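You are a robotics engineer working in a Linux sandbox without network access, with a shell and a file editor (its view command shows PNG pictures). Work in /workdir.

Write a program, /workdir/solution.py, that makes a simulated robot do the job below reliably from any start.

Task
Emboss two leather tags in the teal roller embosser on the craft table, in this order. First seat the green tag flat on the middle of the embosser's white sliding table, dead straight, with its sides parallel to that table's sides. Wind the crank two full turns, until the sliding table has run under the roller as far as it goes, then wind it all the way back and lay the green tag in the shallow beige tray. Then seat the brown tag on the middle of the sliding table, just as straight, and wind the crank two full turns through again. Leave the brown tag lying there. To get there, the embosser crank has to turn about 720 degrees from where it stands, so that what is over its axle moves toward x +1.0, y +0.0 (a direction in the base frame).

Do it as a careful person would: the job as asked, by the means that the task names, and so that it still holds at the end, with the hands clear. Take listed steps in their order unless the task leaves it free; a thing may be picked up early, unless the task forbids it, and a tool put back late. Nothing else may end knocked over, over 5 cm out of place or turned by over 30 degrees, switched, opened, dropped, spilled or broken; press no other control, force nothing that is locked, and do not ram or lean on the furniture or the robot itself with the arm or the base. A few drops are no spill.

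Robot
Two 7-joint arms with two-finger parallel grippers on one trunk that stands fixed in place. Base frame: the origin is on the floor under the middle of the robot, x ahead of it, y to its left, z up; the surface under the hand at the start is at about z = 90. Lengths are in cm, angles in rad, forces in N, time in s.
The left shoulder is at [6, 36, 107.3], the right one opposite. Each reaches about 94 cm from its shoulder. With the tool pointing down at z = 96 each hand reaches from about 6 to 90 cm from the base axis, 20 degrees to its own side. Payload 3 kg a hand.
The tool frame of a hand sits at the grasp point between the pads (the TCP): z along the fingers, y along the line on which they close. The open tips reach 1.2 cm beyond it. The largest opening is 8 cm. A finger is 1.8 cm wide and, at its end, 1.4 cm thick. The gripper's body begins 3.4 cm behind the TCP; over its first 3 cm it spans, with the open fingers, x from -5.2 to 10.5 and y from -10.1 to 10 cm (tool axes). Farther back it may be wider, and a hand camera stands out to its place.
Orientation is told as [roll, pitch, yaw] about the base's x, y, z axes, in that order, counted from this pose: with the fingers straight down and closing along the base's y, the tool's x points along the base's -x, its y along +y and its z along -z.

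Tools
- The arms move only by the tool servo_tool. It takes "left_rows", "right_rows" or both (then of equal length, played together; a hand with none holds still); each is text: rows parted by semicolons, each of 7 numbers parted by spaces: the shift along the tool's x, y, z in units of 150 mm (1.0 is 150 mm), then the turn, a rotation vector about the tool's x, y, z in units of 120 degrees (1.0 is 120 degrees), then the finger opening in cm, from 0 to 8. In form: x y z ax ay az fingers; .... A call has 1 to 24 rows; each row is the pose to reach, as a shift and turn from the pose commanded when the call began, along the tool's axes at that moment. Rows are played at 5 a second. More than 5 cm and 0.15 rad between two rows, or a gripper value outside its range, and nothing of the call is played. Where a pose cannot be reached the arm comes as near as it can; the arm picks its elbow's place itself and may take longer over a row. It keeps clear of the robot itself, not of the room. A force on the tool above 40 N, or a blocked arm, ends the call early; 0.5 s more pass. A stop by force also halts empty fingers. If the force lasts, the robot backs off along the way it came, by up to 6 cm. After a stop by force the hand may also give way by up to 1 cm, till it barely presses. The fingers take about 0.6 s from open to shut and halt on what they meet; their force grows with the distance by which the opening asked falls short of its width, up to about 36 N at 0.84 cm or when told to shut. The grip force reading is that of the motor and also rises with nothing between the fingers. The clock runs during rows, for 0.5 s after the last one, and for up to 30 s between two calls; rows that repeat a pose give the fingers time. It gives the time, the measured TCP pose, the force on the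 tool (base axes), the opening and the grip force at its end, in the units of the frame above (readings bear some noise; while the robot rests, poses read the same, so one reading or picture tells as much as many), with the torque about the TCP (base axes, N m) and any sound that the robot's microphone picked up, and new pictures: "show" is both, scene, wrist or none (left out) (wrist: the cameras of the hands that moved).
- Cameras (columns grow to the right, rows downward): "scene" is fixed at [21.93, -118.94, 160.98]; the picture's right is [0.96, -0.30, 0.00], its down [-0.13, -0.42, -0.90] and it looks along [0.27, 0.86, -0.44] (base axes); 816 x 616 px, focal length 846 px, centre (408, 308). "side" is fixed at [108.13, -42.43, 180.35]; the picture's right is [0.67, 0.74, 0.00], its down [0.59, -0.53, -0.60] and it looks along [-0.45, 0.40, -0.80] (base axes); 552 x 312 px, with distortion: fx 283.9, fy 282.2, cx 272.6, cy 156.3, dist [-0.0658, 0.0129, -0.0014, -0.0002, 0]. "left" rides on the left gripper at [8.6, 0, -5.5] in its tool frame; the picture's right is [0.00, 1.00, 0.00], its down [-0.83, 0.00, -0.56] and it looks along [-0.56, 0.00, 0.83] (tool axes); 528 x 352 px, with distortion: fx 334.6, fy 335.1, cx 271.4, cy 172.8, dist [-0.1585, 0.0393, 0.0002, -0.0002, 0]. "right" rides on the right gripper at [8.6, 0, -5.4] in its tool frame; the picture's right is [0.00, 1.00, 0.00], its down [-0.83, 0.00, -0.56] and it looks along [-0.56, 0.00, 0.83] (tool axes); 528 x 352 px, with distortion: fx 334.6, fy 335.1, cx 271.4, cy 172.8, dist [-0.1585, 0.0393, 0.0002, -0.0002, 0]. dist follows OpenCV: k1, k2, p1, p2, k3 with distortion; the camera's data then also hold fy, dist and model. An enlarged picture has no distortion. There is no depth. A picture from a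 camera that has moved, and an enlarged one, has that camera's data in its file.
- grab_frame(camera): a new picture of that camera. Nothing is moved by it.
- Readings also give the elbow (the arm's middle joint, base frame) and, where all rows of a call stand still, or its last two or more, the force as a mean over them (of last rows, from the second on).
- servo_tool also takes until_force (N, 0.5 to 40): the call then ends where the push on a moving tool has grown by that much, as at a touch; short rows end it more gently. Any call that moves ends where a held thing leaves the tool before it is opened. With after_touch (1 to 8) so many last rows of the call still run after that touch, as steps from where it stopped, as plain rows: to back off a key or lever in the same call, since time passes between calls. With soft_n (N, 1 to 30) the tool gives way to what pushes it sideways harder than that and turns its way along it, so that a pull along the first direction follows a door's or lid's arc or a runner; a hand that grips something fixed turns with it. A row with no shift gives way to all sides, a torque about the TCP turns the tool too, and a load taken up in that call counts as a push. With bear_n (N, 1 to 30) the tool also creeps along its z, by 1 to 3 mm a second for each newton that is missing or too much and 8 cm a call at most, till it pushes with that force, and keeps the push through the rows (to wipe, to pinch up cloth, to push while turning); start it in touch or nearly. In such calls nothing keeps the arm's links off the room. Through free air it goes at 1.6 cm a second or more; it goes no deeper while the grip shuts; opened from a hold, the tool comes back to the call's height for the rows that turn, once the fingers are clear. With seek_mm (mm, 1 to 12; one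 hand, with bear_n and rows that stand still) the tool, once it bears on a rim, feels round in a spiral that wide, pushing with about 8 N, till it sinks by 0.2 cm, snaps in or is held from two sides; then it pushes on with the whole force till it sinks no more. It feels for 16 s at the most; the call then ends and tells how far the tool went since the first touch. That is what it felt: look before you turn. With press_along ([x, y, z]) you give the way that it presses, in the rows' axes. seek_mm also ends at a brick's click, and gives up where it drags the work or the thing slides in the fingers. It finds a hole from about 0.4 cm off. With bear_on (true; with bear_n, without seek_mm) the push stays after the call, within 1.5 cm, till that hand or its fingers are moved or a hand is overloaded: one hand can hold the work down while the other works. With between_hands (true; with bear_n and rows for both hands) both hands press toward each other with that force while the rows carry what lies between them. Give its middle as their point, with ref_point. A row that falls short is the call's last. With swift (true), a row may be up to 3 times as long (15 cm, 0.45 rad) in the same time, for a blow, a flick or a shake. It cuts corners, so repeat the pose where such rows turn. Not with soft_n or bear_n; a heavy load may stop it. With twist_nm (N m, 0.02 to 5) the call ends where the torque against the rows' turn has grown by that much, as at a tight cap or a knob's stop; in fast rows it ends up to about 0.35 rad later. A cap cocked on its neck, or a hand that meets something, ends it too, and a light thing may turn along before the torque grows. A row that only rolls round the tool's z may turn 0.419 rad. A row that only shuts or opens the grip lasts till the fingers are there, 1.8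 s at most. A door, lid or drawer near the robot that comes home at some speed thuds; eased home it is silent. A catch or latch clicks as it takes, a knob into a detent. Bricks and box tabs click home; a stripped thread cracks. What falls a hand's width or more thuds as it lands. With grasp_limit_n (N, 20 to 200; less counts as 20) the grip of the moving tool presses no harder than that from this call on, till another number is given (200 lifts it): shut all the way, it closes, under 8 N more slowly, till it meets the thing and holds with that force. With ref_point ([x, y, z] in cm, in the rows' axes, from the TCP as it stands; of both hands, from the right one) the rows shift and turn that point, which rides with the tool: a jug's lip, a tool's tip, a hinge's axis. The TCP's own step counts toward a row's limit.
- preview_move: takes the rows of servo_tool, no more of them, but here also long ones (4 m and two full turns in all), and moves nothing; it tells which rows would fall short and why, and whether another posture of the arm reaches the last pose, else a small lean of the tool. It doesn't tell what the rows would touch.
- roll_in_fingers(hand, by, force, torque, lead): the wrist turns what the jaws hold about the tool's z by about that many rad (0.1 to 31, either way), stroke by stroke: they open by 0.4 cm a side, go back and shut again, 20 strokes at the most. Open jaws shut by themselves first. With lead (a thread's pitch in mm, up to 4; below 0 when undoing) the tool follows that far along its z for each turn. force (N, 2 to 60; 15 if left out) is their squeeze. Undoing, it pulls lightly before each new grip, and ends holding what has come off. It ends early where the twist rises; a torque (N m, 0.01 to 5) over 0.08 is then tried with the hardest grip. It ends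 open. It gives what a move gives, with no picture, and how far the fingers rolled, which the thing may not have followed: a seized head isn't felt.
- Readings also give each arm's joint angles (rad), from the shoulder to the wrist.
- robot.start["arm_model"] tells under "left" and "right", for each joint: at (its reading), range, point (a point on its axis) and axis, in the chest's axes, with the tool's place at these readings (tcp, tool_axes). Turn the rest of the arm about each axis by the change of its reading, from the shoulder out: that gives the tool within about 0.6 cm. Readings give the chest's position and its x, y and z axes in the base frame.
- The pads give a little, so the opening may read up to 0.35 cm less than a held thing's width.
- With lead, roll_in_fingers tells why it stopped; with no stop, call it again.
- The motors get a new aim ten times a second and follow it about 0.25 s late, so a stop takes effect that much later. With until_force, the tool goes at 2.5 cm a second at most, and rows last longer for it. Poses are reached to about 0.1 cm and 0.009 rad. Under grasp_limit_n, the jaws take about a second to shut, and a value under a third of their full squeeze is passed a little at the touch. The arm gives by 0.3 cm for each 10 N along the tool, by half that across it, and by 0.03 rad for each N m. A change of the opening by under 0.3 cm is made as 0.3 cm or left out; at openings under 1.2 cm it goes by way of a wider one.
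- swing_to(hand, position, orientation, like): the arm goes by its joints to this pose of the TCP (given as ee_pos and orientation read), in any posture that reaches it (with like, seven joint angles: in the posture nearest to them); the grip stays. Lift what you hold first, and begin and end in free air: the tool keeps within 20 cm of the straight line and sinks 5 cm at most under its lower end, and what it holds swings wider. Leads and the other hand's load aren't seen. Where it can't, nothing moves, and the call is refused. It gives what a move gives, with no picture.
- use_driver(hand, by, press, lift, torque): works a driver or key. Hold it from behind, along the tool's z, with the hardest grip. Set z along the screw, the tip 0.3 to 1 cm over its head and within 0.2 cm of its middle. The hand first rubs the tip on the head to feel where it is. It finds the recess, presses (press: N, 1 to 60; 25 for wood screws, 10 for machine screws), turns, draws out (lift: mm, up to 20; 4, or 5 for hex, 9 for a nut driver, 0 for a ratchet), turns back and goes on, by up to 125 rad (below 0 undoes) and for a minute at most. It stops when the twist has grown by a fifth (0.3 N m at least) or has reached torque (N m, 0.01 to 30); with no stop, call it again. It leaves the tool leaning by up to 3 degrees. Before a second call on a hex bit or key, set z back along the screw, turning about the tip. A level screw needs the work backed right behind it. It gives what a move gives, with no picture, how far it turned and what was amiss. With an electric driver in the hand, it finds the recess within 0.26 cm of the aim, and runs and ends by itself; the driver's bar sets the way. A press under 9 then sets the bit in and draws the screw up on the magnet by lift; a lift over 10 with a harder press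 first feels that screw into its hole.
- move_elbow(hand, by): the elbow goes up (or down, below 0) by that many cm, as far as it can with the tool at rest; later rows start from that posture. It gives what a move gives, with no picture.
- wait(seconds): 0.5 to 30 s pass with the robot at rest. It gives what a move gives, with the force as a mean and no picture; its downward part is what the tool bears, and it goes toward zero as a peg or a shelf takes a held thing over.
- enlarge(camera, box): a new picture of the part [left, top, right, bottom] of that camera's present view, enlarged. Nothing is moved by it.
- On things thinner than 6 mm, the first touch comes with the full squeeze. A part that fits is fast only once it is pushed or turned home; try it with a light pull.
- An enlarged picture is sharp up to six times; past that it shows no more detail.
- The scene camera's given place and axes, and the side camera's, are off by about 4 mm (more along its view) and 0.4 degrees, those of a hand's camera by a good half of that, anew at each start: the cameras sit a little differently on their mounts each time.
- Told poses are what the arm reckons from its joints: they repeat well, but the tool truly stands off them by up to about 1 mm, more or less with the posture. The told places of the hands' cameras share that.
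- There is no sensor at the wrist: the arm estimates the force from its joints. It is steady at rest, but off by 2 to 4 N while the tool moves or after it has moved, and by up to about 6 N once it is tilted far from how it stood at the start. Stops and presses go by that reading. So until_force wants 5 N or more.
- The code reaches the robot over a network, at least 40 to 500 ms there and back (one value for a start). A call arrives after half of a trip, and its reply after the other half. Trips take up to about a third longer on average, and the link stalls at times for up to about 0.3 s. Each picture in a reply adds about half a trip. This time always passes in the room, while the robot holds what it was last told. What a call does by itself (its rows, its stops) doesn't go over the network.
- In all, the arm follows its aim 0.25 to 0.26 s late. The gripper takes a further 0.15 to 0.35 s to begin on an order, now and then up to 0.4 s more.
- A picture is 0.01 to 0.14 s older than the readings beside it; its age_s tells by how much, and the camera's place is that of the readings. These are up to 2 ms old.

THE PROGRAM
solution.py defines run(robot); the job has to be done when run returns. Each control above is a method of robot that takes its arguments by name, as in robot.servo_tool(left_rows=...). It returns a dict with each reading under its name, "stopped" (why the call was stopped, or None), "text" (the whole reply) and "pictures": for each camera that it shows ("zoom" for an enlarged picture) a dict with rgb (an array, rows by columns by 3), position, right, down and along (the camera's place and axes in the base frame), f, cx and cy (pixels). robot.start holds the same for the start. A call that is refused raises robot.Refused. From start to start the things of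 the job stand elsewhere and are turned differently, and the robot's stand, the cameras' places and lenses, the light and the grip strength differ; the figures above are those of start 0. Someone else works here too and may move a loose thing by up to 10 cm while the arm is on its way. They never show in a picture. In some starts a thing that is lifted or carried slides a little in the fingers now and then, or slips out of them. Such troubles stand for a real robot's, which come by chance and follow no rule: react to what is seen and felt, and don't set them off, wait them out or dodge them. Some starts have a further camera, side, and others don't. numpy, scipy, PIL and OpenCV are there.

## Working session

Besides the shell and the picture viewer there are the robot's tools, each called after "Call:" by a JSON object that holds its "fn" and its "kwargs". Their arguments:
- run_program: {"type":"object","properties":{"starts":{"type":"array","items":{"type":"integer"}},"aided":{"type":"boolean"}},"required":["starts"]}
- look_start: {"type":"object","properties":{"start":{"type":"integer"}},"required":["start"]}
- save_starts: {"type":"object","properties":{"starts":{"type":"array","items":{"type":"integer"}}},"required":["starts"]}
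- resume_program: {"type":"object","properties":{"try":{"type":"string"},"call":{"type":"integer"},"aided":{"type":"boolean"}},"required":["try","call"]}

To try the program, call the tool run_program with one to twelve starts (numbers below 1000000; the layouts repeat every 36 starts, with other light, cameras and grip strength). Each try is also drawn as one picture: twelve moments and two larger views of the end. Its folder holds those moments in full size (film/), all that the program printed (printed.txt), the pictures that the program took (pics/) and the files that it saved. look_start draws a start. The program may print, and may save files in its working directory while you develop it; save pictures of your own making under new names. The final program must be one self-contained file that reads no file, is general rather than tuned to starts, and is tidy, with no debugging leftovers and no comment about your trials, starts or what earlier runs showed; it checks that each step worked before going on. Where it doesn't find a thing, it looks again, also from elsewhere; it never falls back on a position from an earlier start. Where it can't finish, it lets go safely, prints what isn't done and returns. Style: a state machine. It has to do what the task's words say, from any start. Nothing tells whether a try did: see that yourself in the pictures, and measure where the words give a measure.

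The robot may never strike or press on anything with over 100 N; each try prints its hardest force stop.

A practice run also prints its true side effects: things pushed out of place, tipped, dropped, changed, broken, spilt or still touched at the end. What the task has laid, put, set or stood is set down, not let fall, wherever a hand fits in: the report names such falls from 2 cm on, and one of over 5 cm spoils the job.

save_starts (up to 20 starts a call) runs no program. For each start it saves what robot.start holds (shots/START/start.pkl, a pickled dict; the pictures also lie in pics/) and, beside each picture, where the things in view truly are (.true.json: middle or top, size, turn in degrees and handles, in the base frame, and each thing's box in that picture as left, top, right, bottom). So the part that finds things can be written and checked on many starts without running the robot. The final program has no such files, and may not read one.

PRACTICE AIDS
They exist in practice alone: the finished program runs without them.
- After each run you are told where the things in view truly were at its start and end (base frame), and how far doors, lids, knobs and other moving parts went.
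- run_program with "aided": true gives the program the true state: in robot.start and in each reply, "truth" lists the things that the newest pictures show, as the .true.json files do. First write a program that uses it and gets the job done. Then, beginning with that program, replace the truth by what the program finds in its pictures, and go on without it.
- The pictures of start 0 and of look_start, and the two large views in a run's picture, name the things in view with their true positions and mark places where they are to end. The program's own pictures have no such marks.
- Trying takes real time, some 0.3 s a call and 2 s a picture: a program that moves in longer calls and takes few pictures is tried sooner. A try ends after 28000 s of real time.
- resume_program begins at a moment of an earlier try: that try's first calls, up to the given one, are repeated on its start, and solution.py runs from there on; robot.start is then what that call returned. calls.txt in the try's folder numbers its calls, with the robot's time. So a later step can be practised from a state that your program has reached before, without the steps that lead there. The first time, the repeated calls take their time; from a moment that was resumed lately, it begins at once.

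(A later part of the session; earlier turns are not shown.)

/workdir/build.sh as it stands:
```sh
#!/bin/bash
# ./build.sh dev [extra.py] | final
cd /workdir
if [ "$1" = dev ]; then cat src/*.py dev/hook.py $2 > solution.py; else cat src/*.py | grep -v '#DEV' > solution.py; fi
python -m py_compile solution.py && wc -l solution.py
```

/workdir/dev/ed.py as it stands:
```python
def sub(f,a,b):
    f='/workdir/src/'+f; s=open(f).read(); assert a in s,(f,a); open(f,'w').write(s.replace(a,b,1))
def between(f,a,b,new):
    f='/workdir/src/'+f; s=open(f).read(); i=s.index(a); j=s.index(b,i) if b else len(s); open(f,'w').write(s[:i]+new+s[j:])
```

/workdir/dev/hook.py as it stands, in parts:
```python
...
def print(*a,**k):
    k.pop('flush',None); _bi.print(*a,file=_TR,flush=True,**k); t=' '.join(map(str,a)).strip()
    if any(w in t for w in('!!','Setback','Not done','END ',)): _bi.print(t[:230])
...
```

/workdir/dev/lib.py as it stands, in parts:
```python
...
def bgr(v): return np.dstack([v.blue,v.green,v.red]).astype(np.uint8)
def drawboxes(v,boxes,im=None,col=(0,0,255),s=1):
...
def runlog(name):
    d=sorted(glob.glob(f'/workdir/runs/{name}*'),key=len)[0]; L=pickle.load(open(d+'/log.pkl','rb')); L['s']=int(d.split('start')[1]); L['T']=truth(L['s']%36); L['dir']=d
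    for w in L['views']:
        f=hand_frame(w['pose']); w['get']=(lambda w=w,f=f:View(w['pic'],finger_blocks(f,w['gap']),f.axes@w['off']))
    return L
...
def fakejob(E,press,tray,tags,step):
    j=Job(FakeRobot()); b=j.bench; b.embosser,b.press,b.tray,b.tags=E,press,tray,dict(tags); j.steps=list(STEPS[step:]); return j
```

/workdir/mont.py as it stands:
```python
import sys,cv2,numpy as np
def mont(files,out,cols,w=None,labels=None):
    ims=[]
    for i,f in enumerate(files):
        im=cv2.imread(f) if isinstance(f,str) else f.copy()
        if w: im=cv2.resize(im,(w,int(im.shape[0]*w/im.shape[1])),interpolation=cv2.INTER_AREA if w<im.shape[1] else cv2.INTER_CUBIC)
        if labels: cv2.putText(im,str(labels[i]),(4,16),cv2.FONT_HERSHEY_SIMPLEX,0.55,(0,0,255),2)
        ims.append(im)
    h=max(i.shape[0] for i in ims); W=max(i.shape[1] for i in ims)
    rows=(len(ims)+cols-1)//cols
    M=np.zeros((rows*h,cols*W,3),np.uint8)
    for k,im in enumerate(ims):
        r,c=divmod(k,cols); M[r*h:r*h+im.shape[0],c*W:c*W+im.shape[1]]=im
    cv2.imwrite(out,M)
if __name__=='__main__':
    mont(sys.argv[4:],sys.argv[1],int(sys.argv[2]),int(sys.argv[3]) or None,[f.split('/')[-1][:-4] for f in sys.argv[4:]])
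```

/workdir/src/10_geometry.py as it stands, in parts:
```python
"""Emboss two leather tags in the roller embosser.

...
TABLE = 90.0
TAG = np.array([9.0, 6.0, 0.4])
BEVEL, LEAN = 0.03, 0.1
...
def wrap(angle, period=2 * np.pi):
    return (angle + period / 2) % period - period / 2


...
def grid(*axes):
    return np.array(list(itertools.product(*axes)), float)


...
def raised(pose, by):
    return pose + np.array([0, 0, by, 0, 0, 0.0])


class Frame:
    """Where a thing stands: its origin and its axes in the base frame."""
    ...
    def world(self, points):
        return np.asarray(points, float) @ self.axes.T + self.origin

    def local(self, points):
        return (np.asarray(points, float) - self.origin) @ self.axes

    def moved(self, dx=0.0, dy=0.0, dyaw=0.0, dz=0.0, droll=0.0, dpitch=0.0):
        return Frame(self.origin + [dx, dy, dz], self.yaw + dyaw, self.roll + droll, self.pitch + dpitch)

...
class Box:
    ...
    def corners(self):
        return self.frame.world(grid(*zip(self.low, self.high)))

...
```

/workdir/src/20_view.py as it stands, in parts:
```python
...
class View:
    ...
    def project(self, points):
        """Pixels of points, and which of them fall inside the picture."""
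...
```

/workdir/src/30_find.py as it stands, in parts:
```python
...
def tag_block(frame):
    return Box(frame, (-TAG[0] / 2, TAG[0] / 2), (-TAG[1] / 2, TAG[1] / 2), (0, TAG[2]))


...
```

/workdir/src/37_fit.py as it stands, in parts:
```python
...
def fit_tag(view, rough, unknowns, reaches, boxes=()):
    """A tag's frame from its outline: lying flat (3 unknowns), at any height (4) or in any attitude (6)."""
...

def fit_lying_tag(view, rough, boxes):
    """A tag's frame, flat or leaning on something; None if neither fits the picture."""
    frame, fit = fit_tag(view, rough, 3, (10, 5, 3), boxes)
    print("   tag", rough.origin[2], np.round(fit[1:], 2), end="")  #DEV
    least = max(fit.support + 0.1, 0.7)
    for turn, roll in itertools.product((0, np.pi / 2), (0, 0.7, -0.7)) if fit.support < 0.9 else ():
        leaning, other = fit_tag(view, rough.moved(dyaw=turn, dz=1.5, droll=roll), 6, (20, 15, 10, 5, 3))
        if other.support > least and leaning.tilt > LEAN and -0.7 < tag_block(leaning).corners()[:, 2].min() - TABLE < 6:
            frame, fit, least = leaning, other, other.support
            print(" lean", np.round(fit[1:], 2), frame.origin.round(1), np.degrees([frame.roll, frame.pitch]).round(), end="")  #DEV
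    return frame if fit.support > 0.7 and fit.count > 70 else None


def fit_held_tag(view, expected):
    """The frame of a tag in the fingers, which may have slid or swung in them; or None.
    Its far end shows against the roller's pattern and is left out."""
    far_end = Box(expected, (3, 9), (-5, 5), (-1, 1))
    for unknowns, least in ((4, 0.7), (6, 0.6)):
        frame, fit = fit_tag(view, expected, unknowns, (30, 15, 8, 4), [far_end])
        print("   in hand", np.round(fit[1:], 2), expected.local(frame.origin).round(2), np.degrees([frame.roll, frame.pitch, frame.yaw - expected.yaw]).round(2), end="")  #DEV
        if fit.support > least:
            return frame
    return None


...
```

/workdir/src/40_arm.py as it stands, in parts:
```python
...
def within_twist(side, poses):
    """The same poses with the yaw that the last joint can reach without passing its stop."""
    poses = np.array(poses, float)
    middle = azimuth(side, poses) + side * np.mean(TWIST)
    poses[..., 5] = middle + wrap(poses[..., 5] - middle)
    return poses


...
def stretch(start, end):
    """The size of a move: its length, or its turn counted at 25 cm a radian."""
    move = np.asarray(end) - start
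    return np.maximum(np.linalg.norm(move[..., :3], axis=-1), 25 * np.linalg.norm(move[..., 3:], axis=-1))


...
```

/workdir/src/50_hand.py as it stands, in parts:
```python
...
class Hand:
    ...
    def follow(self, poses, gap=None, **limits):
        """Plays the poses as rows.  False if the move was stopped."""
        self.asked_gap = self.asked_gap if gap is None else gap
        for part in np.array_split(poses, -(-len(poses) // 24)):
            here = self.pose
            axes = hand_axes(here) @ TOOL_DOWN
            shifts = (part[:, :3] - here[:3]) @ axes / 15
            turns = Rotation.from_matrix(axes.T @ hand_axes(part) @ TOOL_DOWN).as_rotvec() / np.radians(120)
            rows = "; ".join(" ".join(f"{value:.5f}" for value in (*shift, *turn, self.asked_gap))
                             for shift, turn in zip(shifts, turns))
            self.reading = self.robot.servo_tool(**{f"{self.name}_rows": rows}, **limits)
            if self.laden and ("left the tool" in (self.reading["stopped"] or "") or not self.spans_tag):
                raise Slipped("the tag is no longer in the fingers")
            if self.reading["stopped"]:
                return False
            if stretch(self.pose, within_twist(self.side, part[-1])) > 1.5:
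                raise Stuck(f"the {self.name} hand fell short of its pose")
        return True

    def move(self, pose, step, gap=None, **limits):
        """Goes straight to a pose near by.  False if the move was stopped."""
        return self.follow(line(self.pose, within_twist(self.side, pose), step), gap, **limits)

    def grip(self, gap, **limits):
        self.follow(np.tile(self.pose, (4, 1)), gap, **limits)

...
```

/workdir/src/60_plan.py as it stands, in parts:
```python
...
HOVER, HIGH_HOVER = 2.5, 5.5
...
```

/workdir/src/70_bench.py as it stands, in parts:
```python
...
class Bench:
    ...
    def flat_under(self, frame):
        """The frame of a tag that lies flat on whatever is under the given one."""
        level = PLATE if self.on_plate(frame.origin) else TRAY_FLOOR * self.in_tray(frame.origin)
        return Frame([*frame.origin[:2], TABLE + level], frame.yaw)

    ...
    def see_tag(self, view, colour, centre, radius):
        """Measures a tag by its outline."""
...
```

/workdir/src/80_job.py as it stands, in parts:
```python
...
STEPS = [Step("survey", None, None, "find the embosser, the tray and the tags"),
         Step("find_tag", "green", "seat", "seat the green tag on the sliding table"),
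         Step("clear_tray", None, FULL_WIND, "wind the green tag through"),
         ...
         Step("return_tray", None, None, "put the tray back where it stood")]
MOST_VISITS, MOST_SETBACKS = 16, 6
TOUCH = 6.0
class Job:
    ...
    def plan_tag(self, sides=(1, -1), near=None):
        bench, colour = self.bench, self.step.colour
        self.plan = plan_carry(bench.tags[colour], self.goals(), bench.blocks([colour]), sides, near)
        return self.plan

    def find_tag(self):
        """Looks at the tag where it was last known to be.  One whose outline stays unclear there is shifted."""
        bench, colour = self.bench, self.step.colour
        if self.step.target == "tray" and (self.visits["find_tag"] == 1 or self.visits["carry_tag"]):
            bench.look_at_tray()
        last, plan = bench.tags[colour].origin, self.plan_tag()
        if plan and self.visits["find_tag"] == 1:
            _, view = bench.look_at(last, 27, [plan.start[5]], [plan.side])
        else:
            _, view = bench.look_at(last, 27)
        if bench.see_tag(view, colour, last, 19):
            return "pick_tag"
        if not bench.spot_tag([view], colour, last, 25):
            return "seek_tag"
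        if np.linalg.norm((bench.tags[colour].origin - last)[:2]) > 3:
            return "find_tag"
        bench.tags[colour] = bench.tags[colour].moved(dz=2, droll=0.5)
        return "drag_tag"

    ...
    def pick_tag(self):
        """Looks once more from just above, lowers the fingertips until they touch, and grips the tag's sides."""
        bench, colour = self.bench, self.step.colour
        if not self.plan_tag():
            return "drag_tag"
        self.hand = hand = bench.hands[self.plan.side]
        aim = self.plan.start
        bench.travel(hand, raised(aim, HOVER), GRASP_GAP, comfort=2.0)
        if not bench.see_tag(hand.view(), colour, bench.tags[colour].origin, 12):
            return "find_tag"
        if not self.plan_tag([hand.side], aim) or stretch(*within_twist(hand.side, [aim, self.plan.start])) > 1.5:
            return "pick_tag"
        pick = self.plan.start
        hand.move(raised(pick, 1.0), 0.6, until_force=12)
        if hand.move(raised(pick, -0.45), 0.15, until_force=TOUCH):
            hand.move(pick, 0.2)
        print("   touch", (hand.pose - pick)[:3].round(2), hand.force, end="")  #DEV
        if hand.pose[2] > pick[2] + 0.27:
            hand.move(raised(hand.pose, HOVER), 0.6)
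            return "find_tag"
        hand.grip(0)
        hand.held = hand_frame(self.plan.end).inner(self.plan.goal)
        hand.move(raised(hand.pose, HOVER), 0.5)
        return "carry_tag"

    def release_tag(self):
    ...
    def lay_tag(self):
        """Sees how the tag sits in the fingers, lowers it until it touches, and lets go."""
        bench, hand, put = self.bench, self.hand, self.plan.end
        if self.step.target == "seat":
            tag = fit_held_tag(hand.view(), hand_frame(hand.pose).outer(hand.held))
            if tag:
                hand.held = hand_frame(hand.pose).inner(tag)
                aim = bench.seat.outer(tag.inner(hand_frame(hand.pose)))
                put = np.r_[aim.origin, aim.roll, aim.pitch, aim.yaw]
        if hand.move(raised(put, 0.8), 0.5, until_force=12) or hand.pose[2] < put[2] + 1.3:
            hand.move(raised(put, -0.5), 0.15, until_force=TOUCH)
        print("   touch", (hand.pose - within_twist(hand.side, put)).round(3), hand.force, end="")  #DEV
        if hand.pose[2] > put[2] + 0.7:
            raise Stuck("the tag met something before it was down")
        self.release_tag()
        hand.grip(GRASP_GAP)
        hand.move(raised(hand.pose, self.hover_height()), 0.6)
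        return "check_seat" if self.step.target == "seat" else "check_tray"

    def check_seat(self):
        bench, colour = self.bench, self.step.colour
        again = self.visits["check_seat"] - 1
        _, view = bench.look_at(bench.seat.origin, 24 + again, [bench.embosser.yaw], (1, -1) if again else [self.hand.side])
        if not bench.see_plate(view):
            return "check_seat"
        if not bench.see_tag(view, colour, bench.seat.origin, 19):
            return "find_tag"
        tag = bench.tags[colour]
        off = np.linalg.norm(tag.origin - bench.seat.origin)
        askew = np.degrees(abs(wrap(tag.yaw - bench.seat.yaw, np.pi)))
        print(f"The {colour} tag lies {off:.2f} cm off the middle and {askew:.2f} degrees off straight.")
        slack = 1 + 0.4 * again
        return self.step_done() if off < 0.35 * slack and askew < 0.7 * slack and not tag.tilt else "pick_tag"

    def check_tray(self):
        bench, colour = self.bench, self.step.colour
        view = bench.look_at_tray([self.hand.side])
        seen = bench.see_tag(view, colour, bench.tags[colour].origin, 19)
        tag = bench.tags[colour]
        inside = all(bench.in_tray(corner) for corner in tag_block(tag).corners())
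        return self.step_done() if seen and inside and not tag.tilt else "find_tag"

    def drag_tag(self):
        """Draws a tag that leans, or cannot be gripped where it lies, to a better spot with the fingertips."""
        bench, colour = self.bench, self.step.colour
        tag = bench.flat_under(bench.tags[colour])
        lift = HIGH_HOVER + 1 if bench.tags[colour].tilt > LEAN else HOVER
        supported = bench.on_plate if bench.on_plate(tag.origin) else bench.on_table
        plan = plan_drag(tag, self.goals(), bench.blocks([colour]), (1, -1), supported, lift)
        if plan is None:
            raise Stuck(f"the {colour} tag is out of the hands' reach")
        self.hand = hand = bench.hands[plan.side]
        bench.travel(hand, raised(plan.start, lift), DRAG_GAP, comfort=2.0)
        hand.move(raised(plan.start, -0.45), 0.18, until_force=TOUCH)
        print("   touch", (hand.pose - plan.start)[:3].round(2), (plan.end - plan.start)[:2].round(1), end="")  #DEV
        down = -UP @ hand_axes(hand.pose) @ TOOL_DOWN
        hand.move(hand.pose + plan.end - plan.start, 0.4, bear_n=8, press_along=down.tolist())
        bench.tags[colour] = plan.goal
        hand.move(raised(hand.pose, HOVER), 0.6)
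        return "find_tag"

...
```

```bash
cd /workdir; python - <<'EOF'
exec(open('/workdir/dev/ed.py').read())
between('37_fit.py','def fit_lying_tag','def fit_held_tag','''def fit_lying_tag(view, rough, boxes):
    """A tag's frame, flat at the rough frame's level or resting on something else; None if neither fits."""
    frame, fit = fit_tag(view, rough, 3, (10, 5, 3), boxes)
    print("   tag", rough.origin[2], np.round(fit[1:], 2), end="")  #DEV
    least = max(fit.support + 0.1, 0.7)
    starts = [frame, *(rough.moved(dyaw=turn, dz=1.5, droll=roll) for turn, roll in grid((0, np.pi / 2), (0, 0.7, -0.7)))]
    for start in starts if fit.support < 0.9 else ():
        free, other = fit_tag(view, start, 6, (20, 15, 10, 5, 3))
        if other.support > least and other.count > 70 and -0.7 < tag_block(free).corners()[:, 2].min() - TABLE < 6:
            frame, fit, least = free, other, other.support + 0.02
            print(" free", np.round(fit[1:], 2), frame.origin.round(1), np.degrees([frame.roll, frame.pitch]).round(), end="")  #DEV
    if frame.tilt < LEAN and abs(frame.origin[2] - rough.origin[2]) < 0.7:
        frame = Frame([*frame.origin[:2], rough.origin[2]], frame.yaw)
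    return frame if fit.support > 0.7 and fit.count > 70 else None


''')
sub('80_job.py','''askew < 0.7 * slack and not tag.tilt else "pick_tag"''','''askew < 0.7 * slack and tag.tilt < LEAN else "pick_tag"''')
sub('80_job.py','''if seen and inside and not tag.tilt else''','''if seen and inside and tag.tilt < LEAN and tag.origin[2] < TABLE + 1 else''')
sub('80_job.py','''        if not self.plan_tag():
            return "drag_tag"
''','''        self.visits["misses"] += 1
        if self.visits["misses"] > MOST_MISSES or not self.plan_tag():
            return "drag_tag"
''')
sub('80_job.py','''        hand.grip(0)
        hand.held =''','''        self.visits["misses"] = 0
        hand.grip(0)
        hand.held =''')
sub('80_job.py','MOST_VISITS, MOST_SETBACKS = 16, 6','MOST_VISITS, MOST_SETBACKS, MOST_MISSES = 24, 6, 4')
sub('80_job.py','''        tag = bench.flat_under(bench.tags[colour])
        lift = HIGH_HOVER + 1 if bench.tags[colour].tilt > LEAN else HOVER
''','''        self.visits["misses"] = 0
        tag = bench.flat_under(bench.tags[colour])
        lift = HOVER + max(tag_block(bench.tags[colour]).corners()[:, 2].max() - tag.origin[2] - TAG[2], 0)
''')
sub('80_job.py','''        hand.move(hand.pose + plan.end - plan.start, 0.4, bear_n=8, press_along=down.tolist())
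''','''        legs = int(stretch(plan.start, plan.end) / 9) + 1
        for _ in range(legs):
            hand.move(hand.pose + (plan.end - plan.start) / legs, 0.4, bear_n=8, press_along=down.tolist())
''')
sub('50_hand.py','''            if stretch(self.pose, within_twist(self.side, part[-1])) > 1.5:''','''            if "bear_n" not in limits and stretch(self.pose, within_twist(self.side, part[-1])) > 1.5:''')
EOF
cat > /tmp/a.py <<'EOF'
exec(open('/workdir/dev/lib.py').read())
for name in ('011_start11','011_start12','011_start20','011_start5','010_start11','010_start5'):
    L=runlog(name); T=L['T']
    for w in L['views']:
        if w['state'] not in('pick_tag','find_tag','check_tray') or not w['truth']: continue
        if name=='011_start11' and w['n']>30: continue
        tags=[t for t in w['truth'] if t['name']=='leather tag' and np.linalg.norm(np.array(t['centre'][:2])-w['pose'][:2])<8]
        if not tags: continue
        t=tags[0]; c=np.array(t['centre']); v=w['get']()
        j=fakejob(T['E'],T['press'],T['tray'],{},1); b=j.bench
        import io,contextlib
        s=io.StringIO()
        with contextlib.redirect_stdout(s):
            ok=[col for col in('green','brown') if b.see_tag(v,col,c,8) and np.linalg.norm(b.tags[col].origin[:2]-c[:2])<4]
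        out=s.getvalue()
        if 'free' in out or not ok:
            f=b.tags[ok[0]] if ok else None
            print(name,w['n'],w['state'],c,t['yaw'],t['tilt'],'|',out.replace('  ',' ')[:150],'=>',None if f is None else ((f.world([0,0,.2])-c).round(2),round(np.degrees(f.tilt)),round(np.degrees(wrap(f.yaw-np.radians(t['yaw']+90),np.pi)),1)))
EOF
python /tmp/a.py
```

```text
011_start11 27 pick_tag [50.6 21.4 95.3] 98.0 2 |   tag 95.0 [ 0.6  1.04 180. ] free [ 0.83  0.68 180. ] [50.6 21.5 95.1] [0. 2.] => (array([-0.01,  0.09, -0.1 ]), 0, np.float64(-0.3))
011_start12 113 find_tag [ 54.7 -28.8  90.2] 45.0 0 |   tag 90.0 [ 0.88  0.73 164. ] free [ 1.   0.39 180. ] [ 54.6 -28.5 91.2] [-1. -7.] => (array([-0.13,  0.32,  1.16]), 7, np.float64(0.7))
011_start12 141 find_tag [ 47.  -58.8  92.4] 61.0 24 |   tag 90.0 [ 0.36  1.22 180. ] free [ 0.84  0.67 180. ] [ 47.1 -58.7 92.3] [-12. 22.] => (array([0.01, 0.06, 0.13]), 25, np.float64(-4.1))
011_start12 162 find_tag [ 55.7 -58.2  92.6] 42.0 22 |   tag 90.4 [ 0.66  1.16 180. ] free [ 0.94  0.43 180. ] [ 55.7 -58.1 92.5] [ 16. -15.] => (array([0.04, 0.07, 0.13]), 22, np.float64(-4.5))
011_start12 164 find_tag [ 55.7 -58.2  92.6] 42.0 22 |   tag 90.4 [ 0.55  1.23 180. ] free [ 0.97  0.36 180. ] [ 55.7 -58.1 92.4] [ 16. -15.] => (array([ 0.1 ,  0.09, -0.03]), 22, np.float64(-4.5))
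011_start12 256 pick_tag [78.2  9.9 90.2] -81.0 0 |   tag 90.0 [ 0.79  1.04 180. ] free [ 1.   0.18 180. ] [78.2 9.9 90.1] [-0. 1.] => (array([ 0.02, -0.01,  0.  ]), 0, np.float64(0.2))
011_start12 296 pick_tag [69.4 -6.6 90.2] -20.0 180 |   tag 90.0 [ 0.56  1.34 172. ] free [ 0.89  0.67 180. ] [69.4 -6.5 90.2] [ 0. -0.] => (array([-0.01,  0.06,  0.  ]), 0, np.float64(-0.1))
011_start12 300 pick_tag [69.4 -6.6 90.2] -20.0 180 |   tag 90.0 [ 0.58  1.32 173. ] free [ 0.87  0.64 180. ] [69.4 -6.5 90.2] [ 0. -0.] => (array([-0.01,  0.06,  0.  ]), 0, np.float64(-0.1))
011_start12 304 pick_tag [69.4 -6.6 90.2] -20.0 180 |   tag 90.0 [ 0.56  1.4 172. ] free [ 0.88  0.49 180. ] [69.4 -6.5 90.2] [ 0. -0.] => (array([-0.03,  0.05,  0.  ]), 0, np.float64(-0.1))
011_start20 90 find_tag [ 58.9 -20.2  94.2] 93.0 180 |   tag 90.4 [ 0.5  0.98 180. ] free [ 1.  0.2 180. ] [ 58.8 -20.3 94.1] [1. 1.] => (array([-0.1 , -0.08,  0.14]), 1, np.float64(-0.0))
011_start20 160 find_tag [55.5 11.8 90.2] 88.0 0 |   tag 90.0 [ 0.8  0.71 164. ] free [ 0.99  0.42 180. ] [55.3 11.7 91.7] [ 0. 15.] => (array([-0.18, -0.08,  1.74]), 15, np.float64(-0.1))
011_start20 169 pick_tag [55.4 18.7 90.2] 88.0 0 |   tag 90.0 [ 0.83  0.75 180. ] free [ 1.   0.16 180. ] [55.4 18.7 90. ] [0. 1.] => (array([-0.02,  0.02,  0.  ]), 0, np.float64(-0.2))
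011_start20 186 pick_tag [58.9 19.  90.2] 91.0 0 |   tag 90.0 [ 0.81  0.84 180. ] free [ 1.   0.18 180. ] [58.8 19. 89.9] [0. 1.] => (array([-0.07, -0.01,  0.  ]), 0, np.float64(-0.2))
011_start20 217 pick_tag [58.4  0.  95.2] 90.0 0 |   tag 95.0 [ 0.82  0.85 180. ] free [ 1.   0.17 180. ] [58.3 0. 94.9] [0. 0.] => (array([-0.08,  0.  ,  0.  ]), 0, np.float64(0.1))
011_start5 35 find_tag [ 50.5 -33.9  90.2] -135.0 0 |   tag 90.0 [ 0.84  0.83 163. ] free [ 0.99  0.42 180. ] [ 50.2 -33.9 91.1] [-4. -9.] => (array([-0.3 , -0.01,  1.14]), 10, np.float64(1.7))
011_start5 174 find_tag [ 46.9 -30.4  90.2] -135.0 0 |   tag 90.0 [ 0.78  0.97 164. ] free [ 0.94  0.52 180. ] [ 46.8 -30.4 90.5] [-4. -6.] => (array([-0.08, -0.02,  0.5 ]), 7, np.float64(1.2))
010_start11 34 find_tag [41.2 18.6 92.3] 103.0 24 |   tag 90.0 [ 0.52  1.14 157. ] free [ 0.88  0.59 180. ] [41.2 18.6 92.2] [ -6. -24.] => (array([-0.04,  0.03,  0.07]), 25, np.float64(2.4))
010_start11 36 find_tag [41.2 18.6 92.3] 103.0 24 |   tag 90.0 [ 0.46  1.24 153. ] free [ 0.89  0.63 180. ] [41.2 18.7 92.1] [ -6. -24.] => (array([-0.07,  0.06,  0.03]), 25, np.float64(2.5))
010_start11 113 find_tag [ 61.1 -22.7  92.2] -1.0 26 |   tag 90.0 [ 0.7  1.02 180. ] free [ 0.98  0.3 180. ] [ 61. -22.5 92.1] [ 0. -26.] => (array([-0.07,  0.12,  0.04]), 26, np.float64(0.3))
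010_start11 117 find_tag [ 61.1 -22.7  92.2] -1.0 26 |   tag 90.0 [ 0.71  0.87 180. ] free [ 0.97  0.35 180. ] [ 61. -22.6 92. ] [ -0. -26.] => (array([-0.05,  0.05, -0.  ]), 26, np.float64(0.3))
010_start11 119 pick_tag [ 61.1 -22.7  92.2] -1.0 26 |   tag 90.0 [ 0.38  1.18 180. ] free [ 0.75  0.81 122. ] [ 60.9 -22.5 92.1] [ -0. -27.] => (array([-0.17,  0.15,  0.05]), 27, np.float64(0.3))
010_start11 123 find_tag [ 61.1 -22.7  92.2] -1.0 26 |   tag 90.0 [ 0.69  0.89 180. ] free [ 0.96  0.32 180. ] [ 61. -22.6 92.1] [ 0. -26.] => (array([-0.06,  0.03,  0.06]), 26, np.float64(0.4))
010_start11 129 find_tag [ 61.1 -22.7  92.2] -1.0 26 |   tag 90.0 [ 0.69  0.9 180. ] free [ 0.97  0.33 180. ] [ 61.1 -22.6 92.1] [ -0. -26.] => (array([-0.04,  0.01,  0.06]), 26, np.float64(0.5))
010_start11 135 find_tag [ 61.1 -22.7  92.2] -1.0 26 |   tag 90.0 [ 0.7  0.91 180. ] free [ 0.98  0.34 180. ] [ 61. -22.6 92.1] [ -0. -26.] => (array([-0.06,  0.02,  0.03]), 26, np.float64(0.4))
010_start11 141 find_tag [ 61.1 -22.7  92.2] -1.0 26 |   tag 90.0 [ 0.7  0.88 180. ] free [ 0.96  0.35 180. ] [ 61.1 -22.6 92.1] [ -0. -26.] => (array([-0.04,  0.04,  0.04]), 26, np.float64(0.3))
010_start11 147 find_tag [ 61.1 -22.7  92.2] -1.0 26 |   tag 90.0 [ 0.7  0.88 180. ] free [ 0.97  0.33 180. ] [ 61. -22.6 92. ] [ -0. -26.] => (array([-0.07,  0.04,  0.02]), 26, np.float64(0.4))
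010_start11 153 find_tag [ 61.1 -22.7  92.2] -1.0 26 |   tag 90.0 [ 0.7  0.87 180. ] free [ 0.97  0.35 180. ] [ 61. -22.6 92. ] [ 0. -26.] => (array([-0.07,  0.03,  0.02]), 26, np.float64(0.3))
010_start11 159 find_tag [ 61.1 -22.7  92.2] -1.0 26 |   tag 90.0 [ 0.71  0.92 180. ] free [ 0.98  0.32 180. ] [ 61. -22.6 92.1] [ -0. -26.] => (array([-0.06,  0.03,  0.04]), 26, np.float64(0.3))
010_start11 161 pick_tag [ 61.1 -22.7  92.2] -1.0 26 |   tag 90.0 [ 0.39  1.12 180. ] free [ 0.79  0.76 121. ] [ 60.9 -22.5 92.1] [ 0. -27.] => (array([-0.16,  0.14,  0.03]), 27, np.float64(0.3))
010_start11 165 find_tag [ 61.1 -22.7  92.2] -1.0 26 |   tag 90.0 [ 0.69  0.94 180. ] free [ 0.97  0.4 180. ] [ 61. -22.6 92.1] [ -0. -26.] => (array([-0.08,  0.05,  0.03]), 26, np.float64(0.3))
010_start11 171 find_tag [ 61.1 -22.7  92.2] -1.0 26 |   tag 90.0 [ 0.69  0.95 180. ] free [ 0.97  0.31 180. ] [ 61.1 -22.6 92.1] [ 0. -26.] => (array([-0.05,  0.04,  0.04]), 26, np.float64(0.4))
010_start5 429 find_tag [ 49.9 -33.2  90.2] -137.0 0 |   tag 90.0 [ 0.79  0.92 164. ] free [ 1.   0.37 180. ] [ 49.5 -33.2 91.5] [ -4. -12.] => (array([-0.35,  0.01,  1.49]), 13, np.float64(2.2))
010_start5 438 find_tag [ 49.9 -33.1  90.2] -137.0 0 |   tag 90.0 [ 0.79  0.94 163. ] free [ 1.   0.34 180. ] [ 49.6 -33.2 91.7] [ -3. -14.] => (array([-0.32, -0.09,  1.69]), 14, np.float64(1.7))
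010_start5 447 find_tag [ 49.9 -33.1  90.2] -137.0 0 |   tag 90.0 [ 0.8  0.94 163. ] free [ 1.   0.33 180. ] [ 49.6 -33.1 91.7] [ -3. -14.] => (array([-0.31, -0.07,  1.69]), 14, np.float64(1.7))
```

```bash
cd /workdir; cat > /tmp/a.py <<'EOF'
exec(open('/workdir/dev/lib.py').read())
ims=[]
for name,n in (('011_start20',160),('011_start12',113),('011_start5',35)):
    L=runlog(name); T=L['T']
    w=[w for w in L['views'] if w['n']==n][0]; v=w['get']()
    t=[t for t in w['truth'] if t['name']=='leather tag' and np.linalg.norm(np.array(t['centre'][:2])-w['pose'][:2])<8][0]
    f=Frame([*t['centre'][:2],90],np.radians(t['yaw']+90))
    im=drawboxes(v,[tag_block(f)],s=3); im0=cv2.resize(bgr(v),None,fx=3,fy=3,interpolation=cv2.INTER_CUBIC)
    c=((v.project(f.origin)[0])*3).astype(int)
    crop=lambda im: cv2.copyMakeBorder(im,250,250,250,250,0)[c[1]:c[1]+500,c[0]:c[0]+500]
    ims.append(np.vstack([crop(im0),crop(im)])); print(T['E'].local(f.origin),T['E'].local(v.eye))
cv2.imwrite('/workdir/v/a.png',np.hstack(ims))
EOF
python /tmp/a.py
```

```text
[-14.5  11.8   0. ] [-18.87211767  13.37337162  26.63598066]
[-10.94723484 -11.69220959   0.        ] [-19.47674586 -13.42635446  25.34125383]
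[-10.34619408  11.74838021   0.        ] [-16.01110214   8.65283456  26.77913194]
```

View /workdir/v/a.png

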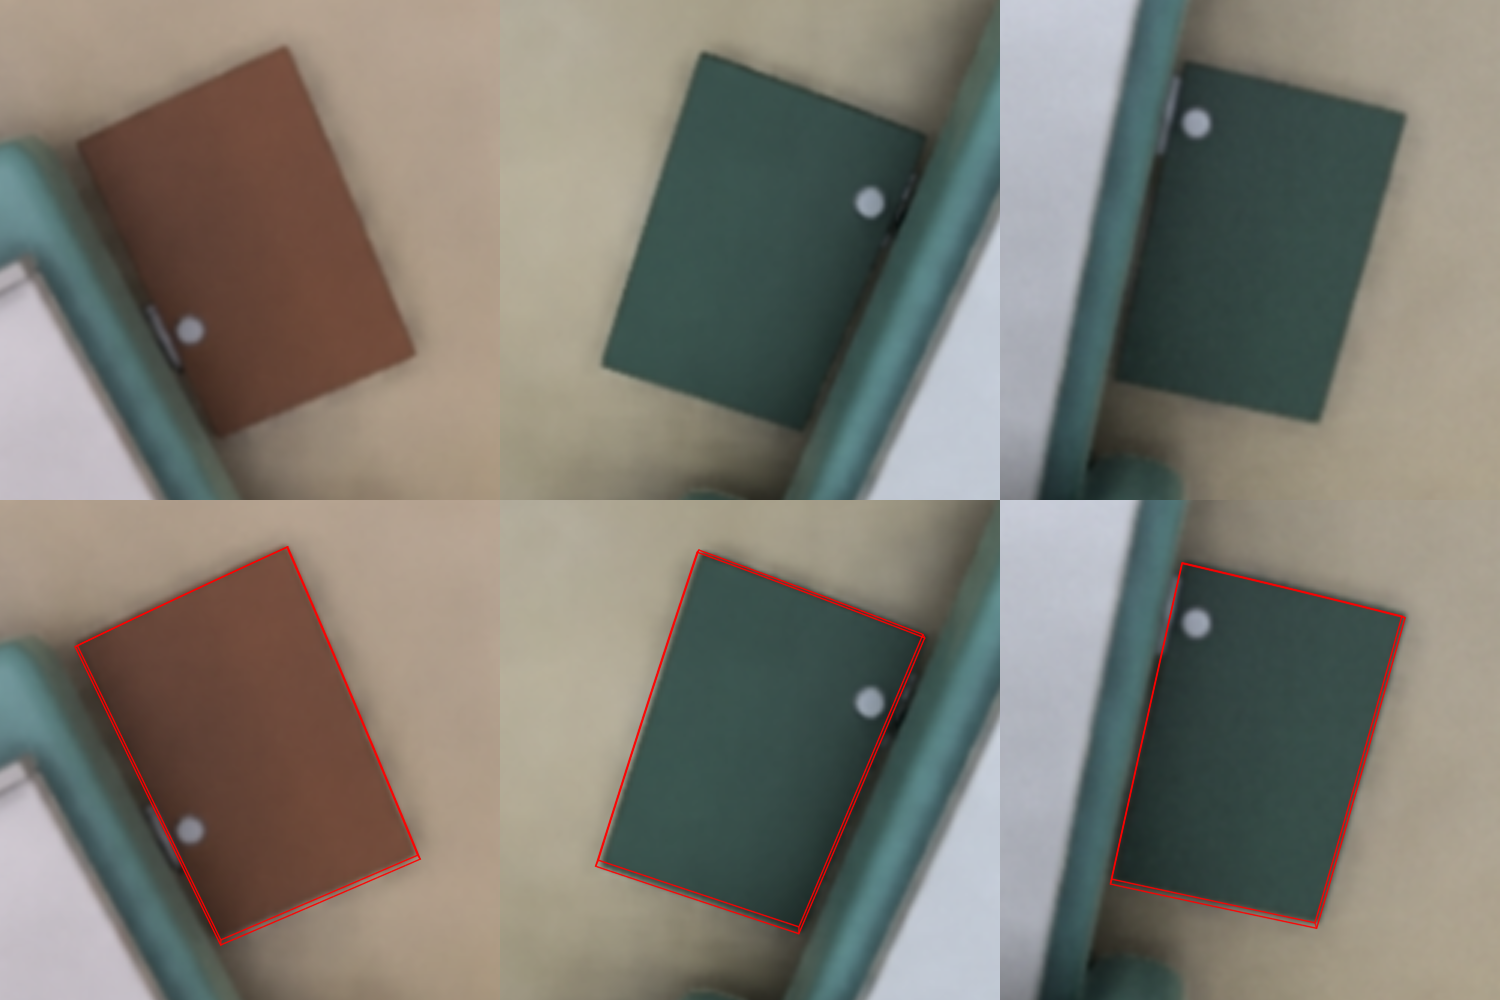

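```bash
cd /workdir; python - <<'EOF'
exec(open('/workdir/dev/ed.py').read())
sub('80_job.py','''        self.visits["misses"] = 0
        hand.grip(0)
''','''        hand.grip(0)
''')
sub('80_job.py','''        hand.move(raised(hand.pose, HOVER), 0.5)
        return "carry_tag"''','''        hand.move(raised(hand.pose, HOVER), 0.5)
        self.visits["misses"] = 0
        return "carry_tag"''')
EOF
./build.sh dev
```

```text
1660 solution.py
```

Call:
{"fn": "run_program", "kwargs": {"starts": [70,48,63,41,65,68]}}

```text
start 70: the program ran to its end; ended at 470 s after 135 calls; force stops 0; side effects: none; picture: runs/012_start70/film.png
truly, at the start (base frame, cm): leather tag middle [72.0, 58.9, 90.2], turned 146.0 degrees; embosser table top [53.5, 35.0, 95.0], turned -90.0 degrees; embosser crank middle [65.0, 20.2, 105.3], turned to 0.0 degrees (shut 0.0, open 720.0); finished work tray top [77.6, 6.2, 90.2], turned -154.0 degrees; leather tag middle [58.7, 62.9, 90.2], turned -71.0 degrees; badge press lever middle [59.2, -28.1, 127.0], turned to -0.0 degrees (shut 0.0, open 65.0); badge press ram middle [59.0, -22.0, 105.1], slid to -0.0 (shut 0.0, open 5.0); embosser yoke middle [65.0, 35.0, 101.2], slid to -0.0 (shut 0.0, open 0.8); embosser table middle [58.3, 35.0, 94.5], slid to 0.0 (shut 0.0, open 16.0); embosser roller middle [65.0, 35.0, 97.8], turned to 0.0 degrees (shut 0.0, open 360.0)
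truly, at the end (base frame, cm): leather tag middle [77.0, 6.3, 90.6], turned 103.0 degrees; embosser table top [69.5, 35.0, 95.0], turned -90.0 degrees; embosser crank middle [65.0, 20.2, 105.3], turned to 720.0 degrees (shut 0.0, open 720.0); finished work tray top [77.2, 6.1, 90.2], turned -154.0 degrees; leather tag middle [69.4, 35.0, 95.2], turned -90.0 degrees; badge press lever middle [59.2, -28.1, 127.0], turned to -0.0 degrees (shut 0.0, open 65.0); embosser yoke middle [65.0, 35.0, 101.3], slid to 0.06 (shut 0.0, open 0.8); badge blank middle [45.0, -44.0, 90.6], turned -90.0 degrees; embosser roller middle [65.0, 35.0, 97.9], turned to 216.5 degrees (shut 0.0, open 360.0); badge press ram middle [59.0, -22.0, 105.1], slid to -0.0 (shut 0.0, open 5.0); badge blank middle [54.0, -44.0, 90.6], turned -90.0 degrees
truly, parts that move: embosser crank turns from 0 (shut) to 720 (open) degrees: 0 at the start, 0 to 720 on the way, 720 at the end; badge press lever turns from 0 (shut) to 65 (open) degrees: -0 at the start, -0 to -0 on the way, -0 at the end; badge press ram slides from 0 (shut) to 50 (open) mm: -0 at the start, -0 to -0 on the way, -0 at the end; embosser yoke slides from 0 (shut) to 8 (open) mm: -0 at the start, -0 to 0.6 on the way, 0.6 at the end; embosser table slides from 0 (shut) to 160 (open) mm: 0 at the start, 0 to 160 on the way, 160 at the end; embosser roller turns from 0 (shut) to 360 (open) degrees: 0 at the start, -2.5 to 217.9 on the way, 216.5 at the end; craft pen drawer slides from 0 (shut) to 368 (open) mm: 0 at the start, 0 to 0 on the way, 0 at the end
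!!STOP 17 stopped in row 4 (left hand): the held thing left the tool; the commanded pose is now the measured one [50.58 53.47 96.36  0.   -0.16  0.25] [0.8, 1.3, 0.2]
!!STOP 91 stopped in row 4 (left hand): the held thing left the tool; the commanded pose is now the measured one [56.34 59.2  93.74 -0.    0.    0.18] [0.6, -0.1, 0.7]
END calls 135 t 469.4 max elbow dev 8.4 cpu 55

start 48: the program ran to its end; ended at 390 s after 126 calls; force stops 0; side effects: none; picture: runs/012_start48/film.png
truly, at the start (base frame, cm): leather tag middle [86.1, -1.1, 90.2], turned 14.0 degrees; embosser table top [62.6, -20.2, 95.0], turned -135.0 degrees; embosser crank middle [60.3, -38.7, 105.3], turned to 0.0 degrees (shut 0.0, open 720.0); finished work tray top [64.2, -57.8, 90.2], turned -5.0 degrees; leather tag middle [78.2, 9.9, 90.2], turned -81.0 degrees; badge press lever middle [22.0, -68.8, 127.0], turned to -0.0 degrees (shut 0.0, open 65.0); badge press ram middle [26.2, -64.3, 105.1], slid to -0.0 (shut 0.0, open 5.0)
truly, at the end (base frame, cm): leather tag middle [63.7, -57.2, 90.6], turned 45.0 degrees; embosser table top [73.9, -31.5, 95.0], turned -135.0 degrees; embosser crank middle [60.3, -38.7, 105.3], turned to 720.0 degrees (shut 0.0, open 720.0); finished work tray top [64.0, -57.5, 90.2], turned -3.0 degrees; leather tag middle [73.8, -31.3, 95.2], turned -135.0 degrees; badge press lever middle [22.0, -68.8, 127.0], turned to -0.0 degrees (shut 0.0, open 65.0); badge press ram middle [26.2, -64.3, 105.1], slid to -0.0 (shut 0.0, open 5.0); embosser yoke middle [70.7, -28.3, 101.3], slid to 0.06 (shut 0.0, open 0.8); finished work tray middle [64.0, -57.5, 92.0], turned -3.0 degrees; embosser roller middle [70.7, -28.3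, 97.9], turned to 216.8 degrees (shut 0.0, open 360.0)
truly, parts that move: embosser crank turns from 0 (shut) to 720 (open) degrees: 0 at the start, 0 to 720 on the way, 720 at the end; badge press lever turns from 0 (shut) to 65 (open) degrees: -0 at the start, -0 to -0 on the way, -0 at the end; badge press ram slides from 0 (shut) to 50 (open) mm: -0 at the start, -0 to -0 on the way, -0 at the end; embosser yoke slides from 0 (shut) to 8 (open) mm: -0 at the start, -0 to 0.6 on the way, 0.6 at the end; embosser roller turns from 0 (shut) to 360 (open) degrees: 0 at the start, -2.3 to 217.6 on the way, 216.8 at the end; embosser table slides from 0 (shut) to 160 (open) mm: 0 at the start, 0 to 160 on the way, 160 at the end; craft pen drawer slides from 0 (shut) to 368 (open) mm: 0 at the start, 0 to 0 on the way, 0 at the end
END calls 126 t 389.5 max elbow dev 5.9 cpu 40

start 63: the program ran to its end; ended at 451 s after 141 calls; force stops 0; side effects: none; picture: runs/012_start63/film.png
truly, at the start (base frame, cm): leather tag middle [76.6, 24.7, 90.2], turned -168.0 degrees; embosser table top [58.5, 0.0, 95.0], turned -90.0 degrees; embosser crank middle [70.0, -14.7, 105.3], turned to 0.0 degrees (shut 0.0, open 720.0); finished work tray top [73.7, -30.3, 90.2], turned 82.0 degrees; leather tag middle [44.1, 34.8, 90.2], turned -9.0 degrees; embosser yoke middle [70.0, 0.0, 101.2], slid to -0.0 (shut 0.0, open 0.8); badge press ram middle [64.0, -57.0, 105.1], slid to -0.0 (shut 0.0, open 5.0); finished work tray middle [73.7, -30.3, 92.0], turned 82.0 degrees; embosser roller middle [70.0, 0.0, 97.8], turned to 0.0 degrees (shut 0.0, open 360.0); badge press lever middle [64.2, -63.1, 127.0], turned to -0.0 degrees (shut 0.0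, open 65.0); embosser table middle [63.3, 0.0, 94.5], slid to 0.0 (shut 0.0, open 16.0)
truly, at the end (base frame, cm): leather tag middle [74.1, -29.5, 90.6], turned -78.0 degrees; embosser table top [74.5, 0.0, 95.0], turned -90.0 degrees; embosser crank middle [70.0, -14.7, 105.3], turned to 720.0 degrees (shut 0.0, open 720.0); finished work tray top [74.3, -29.3, 90.2], turned 82.0 degrees; leather tag middle [74.4, 0.0, 95.2], turned -90.0 degrees; badge press lever middle [64.2, -63.1, 127.0], turned to -0.0 degrees (shut 0.0, open 65.0); badge press ram middle [64.0, -57.0, 105.1], slid to -0.0 (shut 0.0, open 5.0)
truly, parts that move: embosser crank turns from 0 (shut) to 720 (open) degrees: 0 at the start, 0 to 720 on the way, 720 at the end; embosser yoke slides from 0 (shut) to 8 (open) mm: -0 at the start, -0 to 0.6 on the way, 0.6 at the end; badge press ram slides from 0 (shut) to 50 (open) mm: -0 at the start, -0 to -0 on the way, -0 at the end; embosser roller turns from 0 (shut) to 360 (open) degrees: 0 at the start, -2.4 to 218.2 on the way, 216.6 at the end; badge press lever turns from 0 (shut) to 65 (open) degrees: -0 at the start, -0 to -0 on the way, -0 at the end; embosser table slides from 0 (shut) to 160 (open) mm: 0 at the start, 0 to 160 on the way, 160 at the end; craft pen drawer slides from 0 (shut) to 368 (open) mm: 0 at the start, 0 to 0 on the way, 0 at the end
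!!STOP 17 stopped in row 5 (left hand): the held thing left the tool; the commanded pose is now the measured one [76.24 22.64 93.69  0.01 -0.03 -1.26] [1.7, -0.9, 2.0]
!!STOP 94 stopped in row 7 (left hand): the held thing left the tool; the commanded pose is now the measured one [47.14 29.13 93.72 -0.   -0.04  1.06] [1.2, -2.2, 0.7]
END calls 141 t 450.9 max elbow dev 4.3 cpu 59

start 41: the program ran to its end; ended at 394 s after 121 calls; force stops 0; side effects: none; picture: runs/012_start41/film.png
truly, at the start (base frame, cm): leather tag middle [69.9, -42.1, 90.2], turned -38.0 degrees; embosser table top [41.4, -41.4, 95.0], turned -135.0 degrees; embosser crank middle [39.1, -59.9, 105.3], turned to 0.0 degrees (shut 0.0, open 720.0); finished work tray top [38.6, -74.0, 90.2], turned -3.0 degrees; leather tag middle [59.5, -10.3, 90.2], turned -98.0 degrees; embosser yoke middle [49.5, -49.5, 101.2], slid to -0.0 (shut 0.0, open 0.8); embosser table middle [44.7, -44.7, 94.5], slid to 0.0 (shut 0.0, open 16.0); embosser roller middle [49.5, -49.5, 97.8], turned to 0.0 degrees (shut 0.0, open 360.0)
truly, at the end (base frame, cm): leather tag middle [38.9, -76.3, 90.6], turned -134.0 degrees; embosser table top [52.7, -52.7, 95.0], turned -135.0 degrees; embosser crank middle [39.1, -59.9, 105.3], turned to 720.0 degrees (shut 0.0, open 720.0); finished work tray top [39.0, -76.0, 90.2], turned -2.0 degrees; leather tag middle [52.6, -52.6, 95.2], turned -135.0 degrees; embosser yoke middle [49.5, -49.5, 101.3], slid to 0.06 (shut 0.0, open 0.8); embosser roller middle [49.5, -49.5, 97.9], turned to 216.6 degrees (shut 0.0, open 360.0); embosser table middle [56.1, -56.0, 94.5], slid to 16.0 (shut 0.0, open 16.0)
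truly, parts that move: embosser crank turns from 0 (shut) to 720 (open) degrees: 0 at the start, 0 to 720 on the way, 720 at the end; embosser yoke slides from 0 (shut) to 8 (open) mm: -0 at the start, -0 to 0.6 on the way, 0.6 at the end; embosser table slides from 0 (shut) to 160 (open) mm: 0 at the start, 0 to 160 on the way, 160 at the end; embosser roller turns from 0 (shut) to 360 (open) degrees: 0 at the start, -2.4 to 217.4 on the way, 216.6 at the end; badge press lever turns from 0 (shut) to 65 (open) degrees: -0 at the start, -0 to -0 on the way, -0 at the end; badge press ram slides from 0 (shut) to 50 (open) mm: -0 at the start, -0 to -0 on the way, -0 at the end; craft pen drawer slides from 0 (shut) to 368 (open) mm: 0 at the start, 0 to 0 on the way, 0 at the end
END calls 121 t 394.0 max elbow dev 11.1 cpu 46

start 65: the program ran to its end; ended at 520 s after 147 calls; force stops 0; side effects: none; picture: runs/012_start65/film.png
truly, at the start (base frame, cm): leather tag middle [55.3, 5.4, 90.2], turned -61.0 degrees; embosser table top [58.5, -10.0, 95.0], turned -90.0 degrees; embosser crank middle [70.0, -24.7, 105.3], turned to 0.0 degrees (shut 0.0, open 720.0); finished work tray top [78.0, -36.5, 90.2], turned 38.0 degrees; leather tag middle [45.9, 23.9, 90.2], turned -98.0 degrees; embosser yoke middle [70.0, -10.0, 101.2], slid to -0.0 (shut 0.0, open 0.8); embosser roller middle [70.0, -10.0, 97.8], turned to 0.0 degrees (shut 0.0, open 360.0); embosser table middle [63.3, -10.0, 94.5], slid to 0.0 (shut 0.0, open 16.0); badge press lever middle [64.2, -73.1, 127.0], turned to -0.0 degrees (shut 0.0, open 65.0); badge press ram middle [64.0, -67.0, 105.1], slid to -0.0 (shut 0.0, open 5.0)
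truly, at the end (base frame, cm): leather tag middle [79.9, -40.9, 90.6], turned 37.0 degrees; embosser table top [74.5, -10.0, 95.0], turned -90.0 degrees; embosser crank middle [70.0, -24.7, 105.3], turned to 720.0 degrees (shut 0.0, open 720.0); finished work tray top [77.4, -37.8, 90.2], turned 39.0 degrees; leather tag middle [74.5, -10.0, 95.2], turned -90.0 degrees; badge press lever middle [64.2, -73.1, 127.0], turned to -0.0 degrees (shut 0.0, open 65.0); badge press ram middle [64.0, -67.0, 105.1], slid to -0.0 (shut 0.0, open 5.0)
truly, parts that move: embosser crank turns from 0 (shut) to 720 (open) degrees: 0 at the start, 0 to 720 on the way, 720 at the end; embosser yoke slides from 0 (shut) to 8 (open) mm: -0 at the start, -0 to 0.6 on the way, 0.6 at the end; embosser roller turns from 0 (shut) to 360 (open) degrees: 0 at the start, -2.4 to 219.6 on the way, 219.3 at the end; embosser table slides from 0 (shut) to 160 (open) mm: 0 at the start, 0 to 160 on the way, 160 at the end; badge press lever turns from 0 (shut) to 65 (open) degrees: -0 at the start, -0 to -0 on the way, -0 at the end; badge press ram slides from 0 (shut) to 50 (open) mm: -0 at the start, -0 to -0 on the way, -0 at the end; craft pen drawer slides from 0 (shut) to 368 (open) mm: 0 at the start, 0 to 0 on the way, 0 at the end
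!!STOP 89 stopped in row 14 (left hand): the held thing left the tool; the commanded pose is now the measured one [52.67  8.85 93.74  0.   -0.12 -0.2 ] [0.4, 0.1, 0.3]
!!STOP 99 stopped in row 22 (left hand): the held thing left the tool; the commanded pose is now the measured one [58.52 -9.96 98.6   0.    0.    0.01] [-0.9, 0.7, 0.7]
END calls 147 t 519.8 max elbow dev 7.2 cpu 56

start 68: the program ran to its end; ended at 412 s after 129 calls; force stops 0; side effects: none; picture: runs/012_start68/film.png
truly, at the start (base frame, cm): leather tag middle [68.6, 8.5, 90.2], turned -42.0 degrees; embosser table top [58.5, -10.0, 95.0], turned -90.0 degrees; embosser crank middle [70.0, -24.7, 105.3], turned to 0.0 degrees (shut 0.0, open 720.0); finished work tray top [54.1, -35.7, 90.2], turned -143.0 degrees; leather tag middle [43.2, 12.6, 90.2], turned -4.0 degrees; embosser yoke middle [70.0, -10.0, 101.2], slid to -0.0 (shut 0.0, open 0.8); finished work tray middle [54.1, -35.7, 92.0], turned -143.0 degrees; embosser roller middle [70.0, -10.0, 97.8], turned to 0.0 degrees (shut 0.0, open 360.0); embosser table middle [63.3, -10.0, 94.5], slid to 0.0 (shut 0.0, open 16.0); badge press ram middle [64.0, -67.0, 105.1], slid to -0.0 (shut 0.0, open 5.0)
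truly, at the end (base frame, cm): leather tag middle [54.3, -36.8, 90.6], turned 89.0 degrees; embosser table top [74.5, -10.0, 95.0], turned -90.0 degrees; embosser crank middle [70.0, -24.7, 105.3], turned to 720.0 degrees (shut 0.0, open 720.0); finished work tray top [54.4, -36.7, 90.2], turned -144.0 degrees; leather tag middle [74.3, -10.0, 95.2], turned -90.0 degrees; badge press lever middle [64.2, -73.1, 127.0], turned to -0.0 degrees (shut 0.0, open 65.0); badge press ram middle [64.0, -67.0, 105.1], slid to -0.0 (shut 0.0, open 5.0); finished work tray middle [54.4, -36.7, 92.0], turned -144.0 degrees
truly, parts that move: embosser crank turns from 0 (shut) to 720 (open) degrees: 0 at the start, 0 to 720 on the way, 720 at the end; embosser yoke slides from 0 (shut) to 8 (open) mm: -0 at the start, -0 to 0.6 on the way, 0.6 at the end; embosser roller turns from 0 (shut) to 360 (open) degrees: 0 at the start, -2.4 to 221.4 on the way, 215.5 at the end; embosser table slides from 0 (shut) to 160 (open) mm: 0 at the start, 0 to 160 on the way, 160 at the end; badge press ram slides from 0 (shut) to 50 (open) mm: -0 at the start, -0 to -0 on the way, -0 at the end; badge press lever turns from 0 (shut) to 65 (open) degrees: -0 at the start, -0 to -0 on the way, -0 at the end; craft pen drawer slides from 0 (shut) to 368 (open) mm: 0 at the start, 0 to 0 on the way, 0 at the end
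END calls 129 t 412.0 max elbow dev 8.2 cpu 43
```

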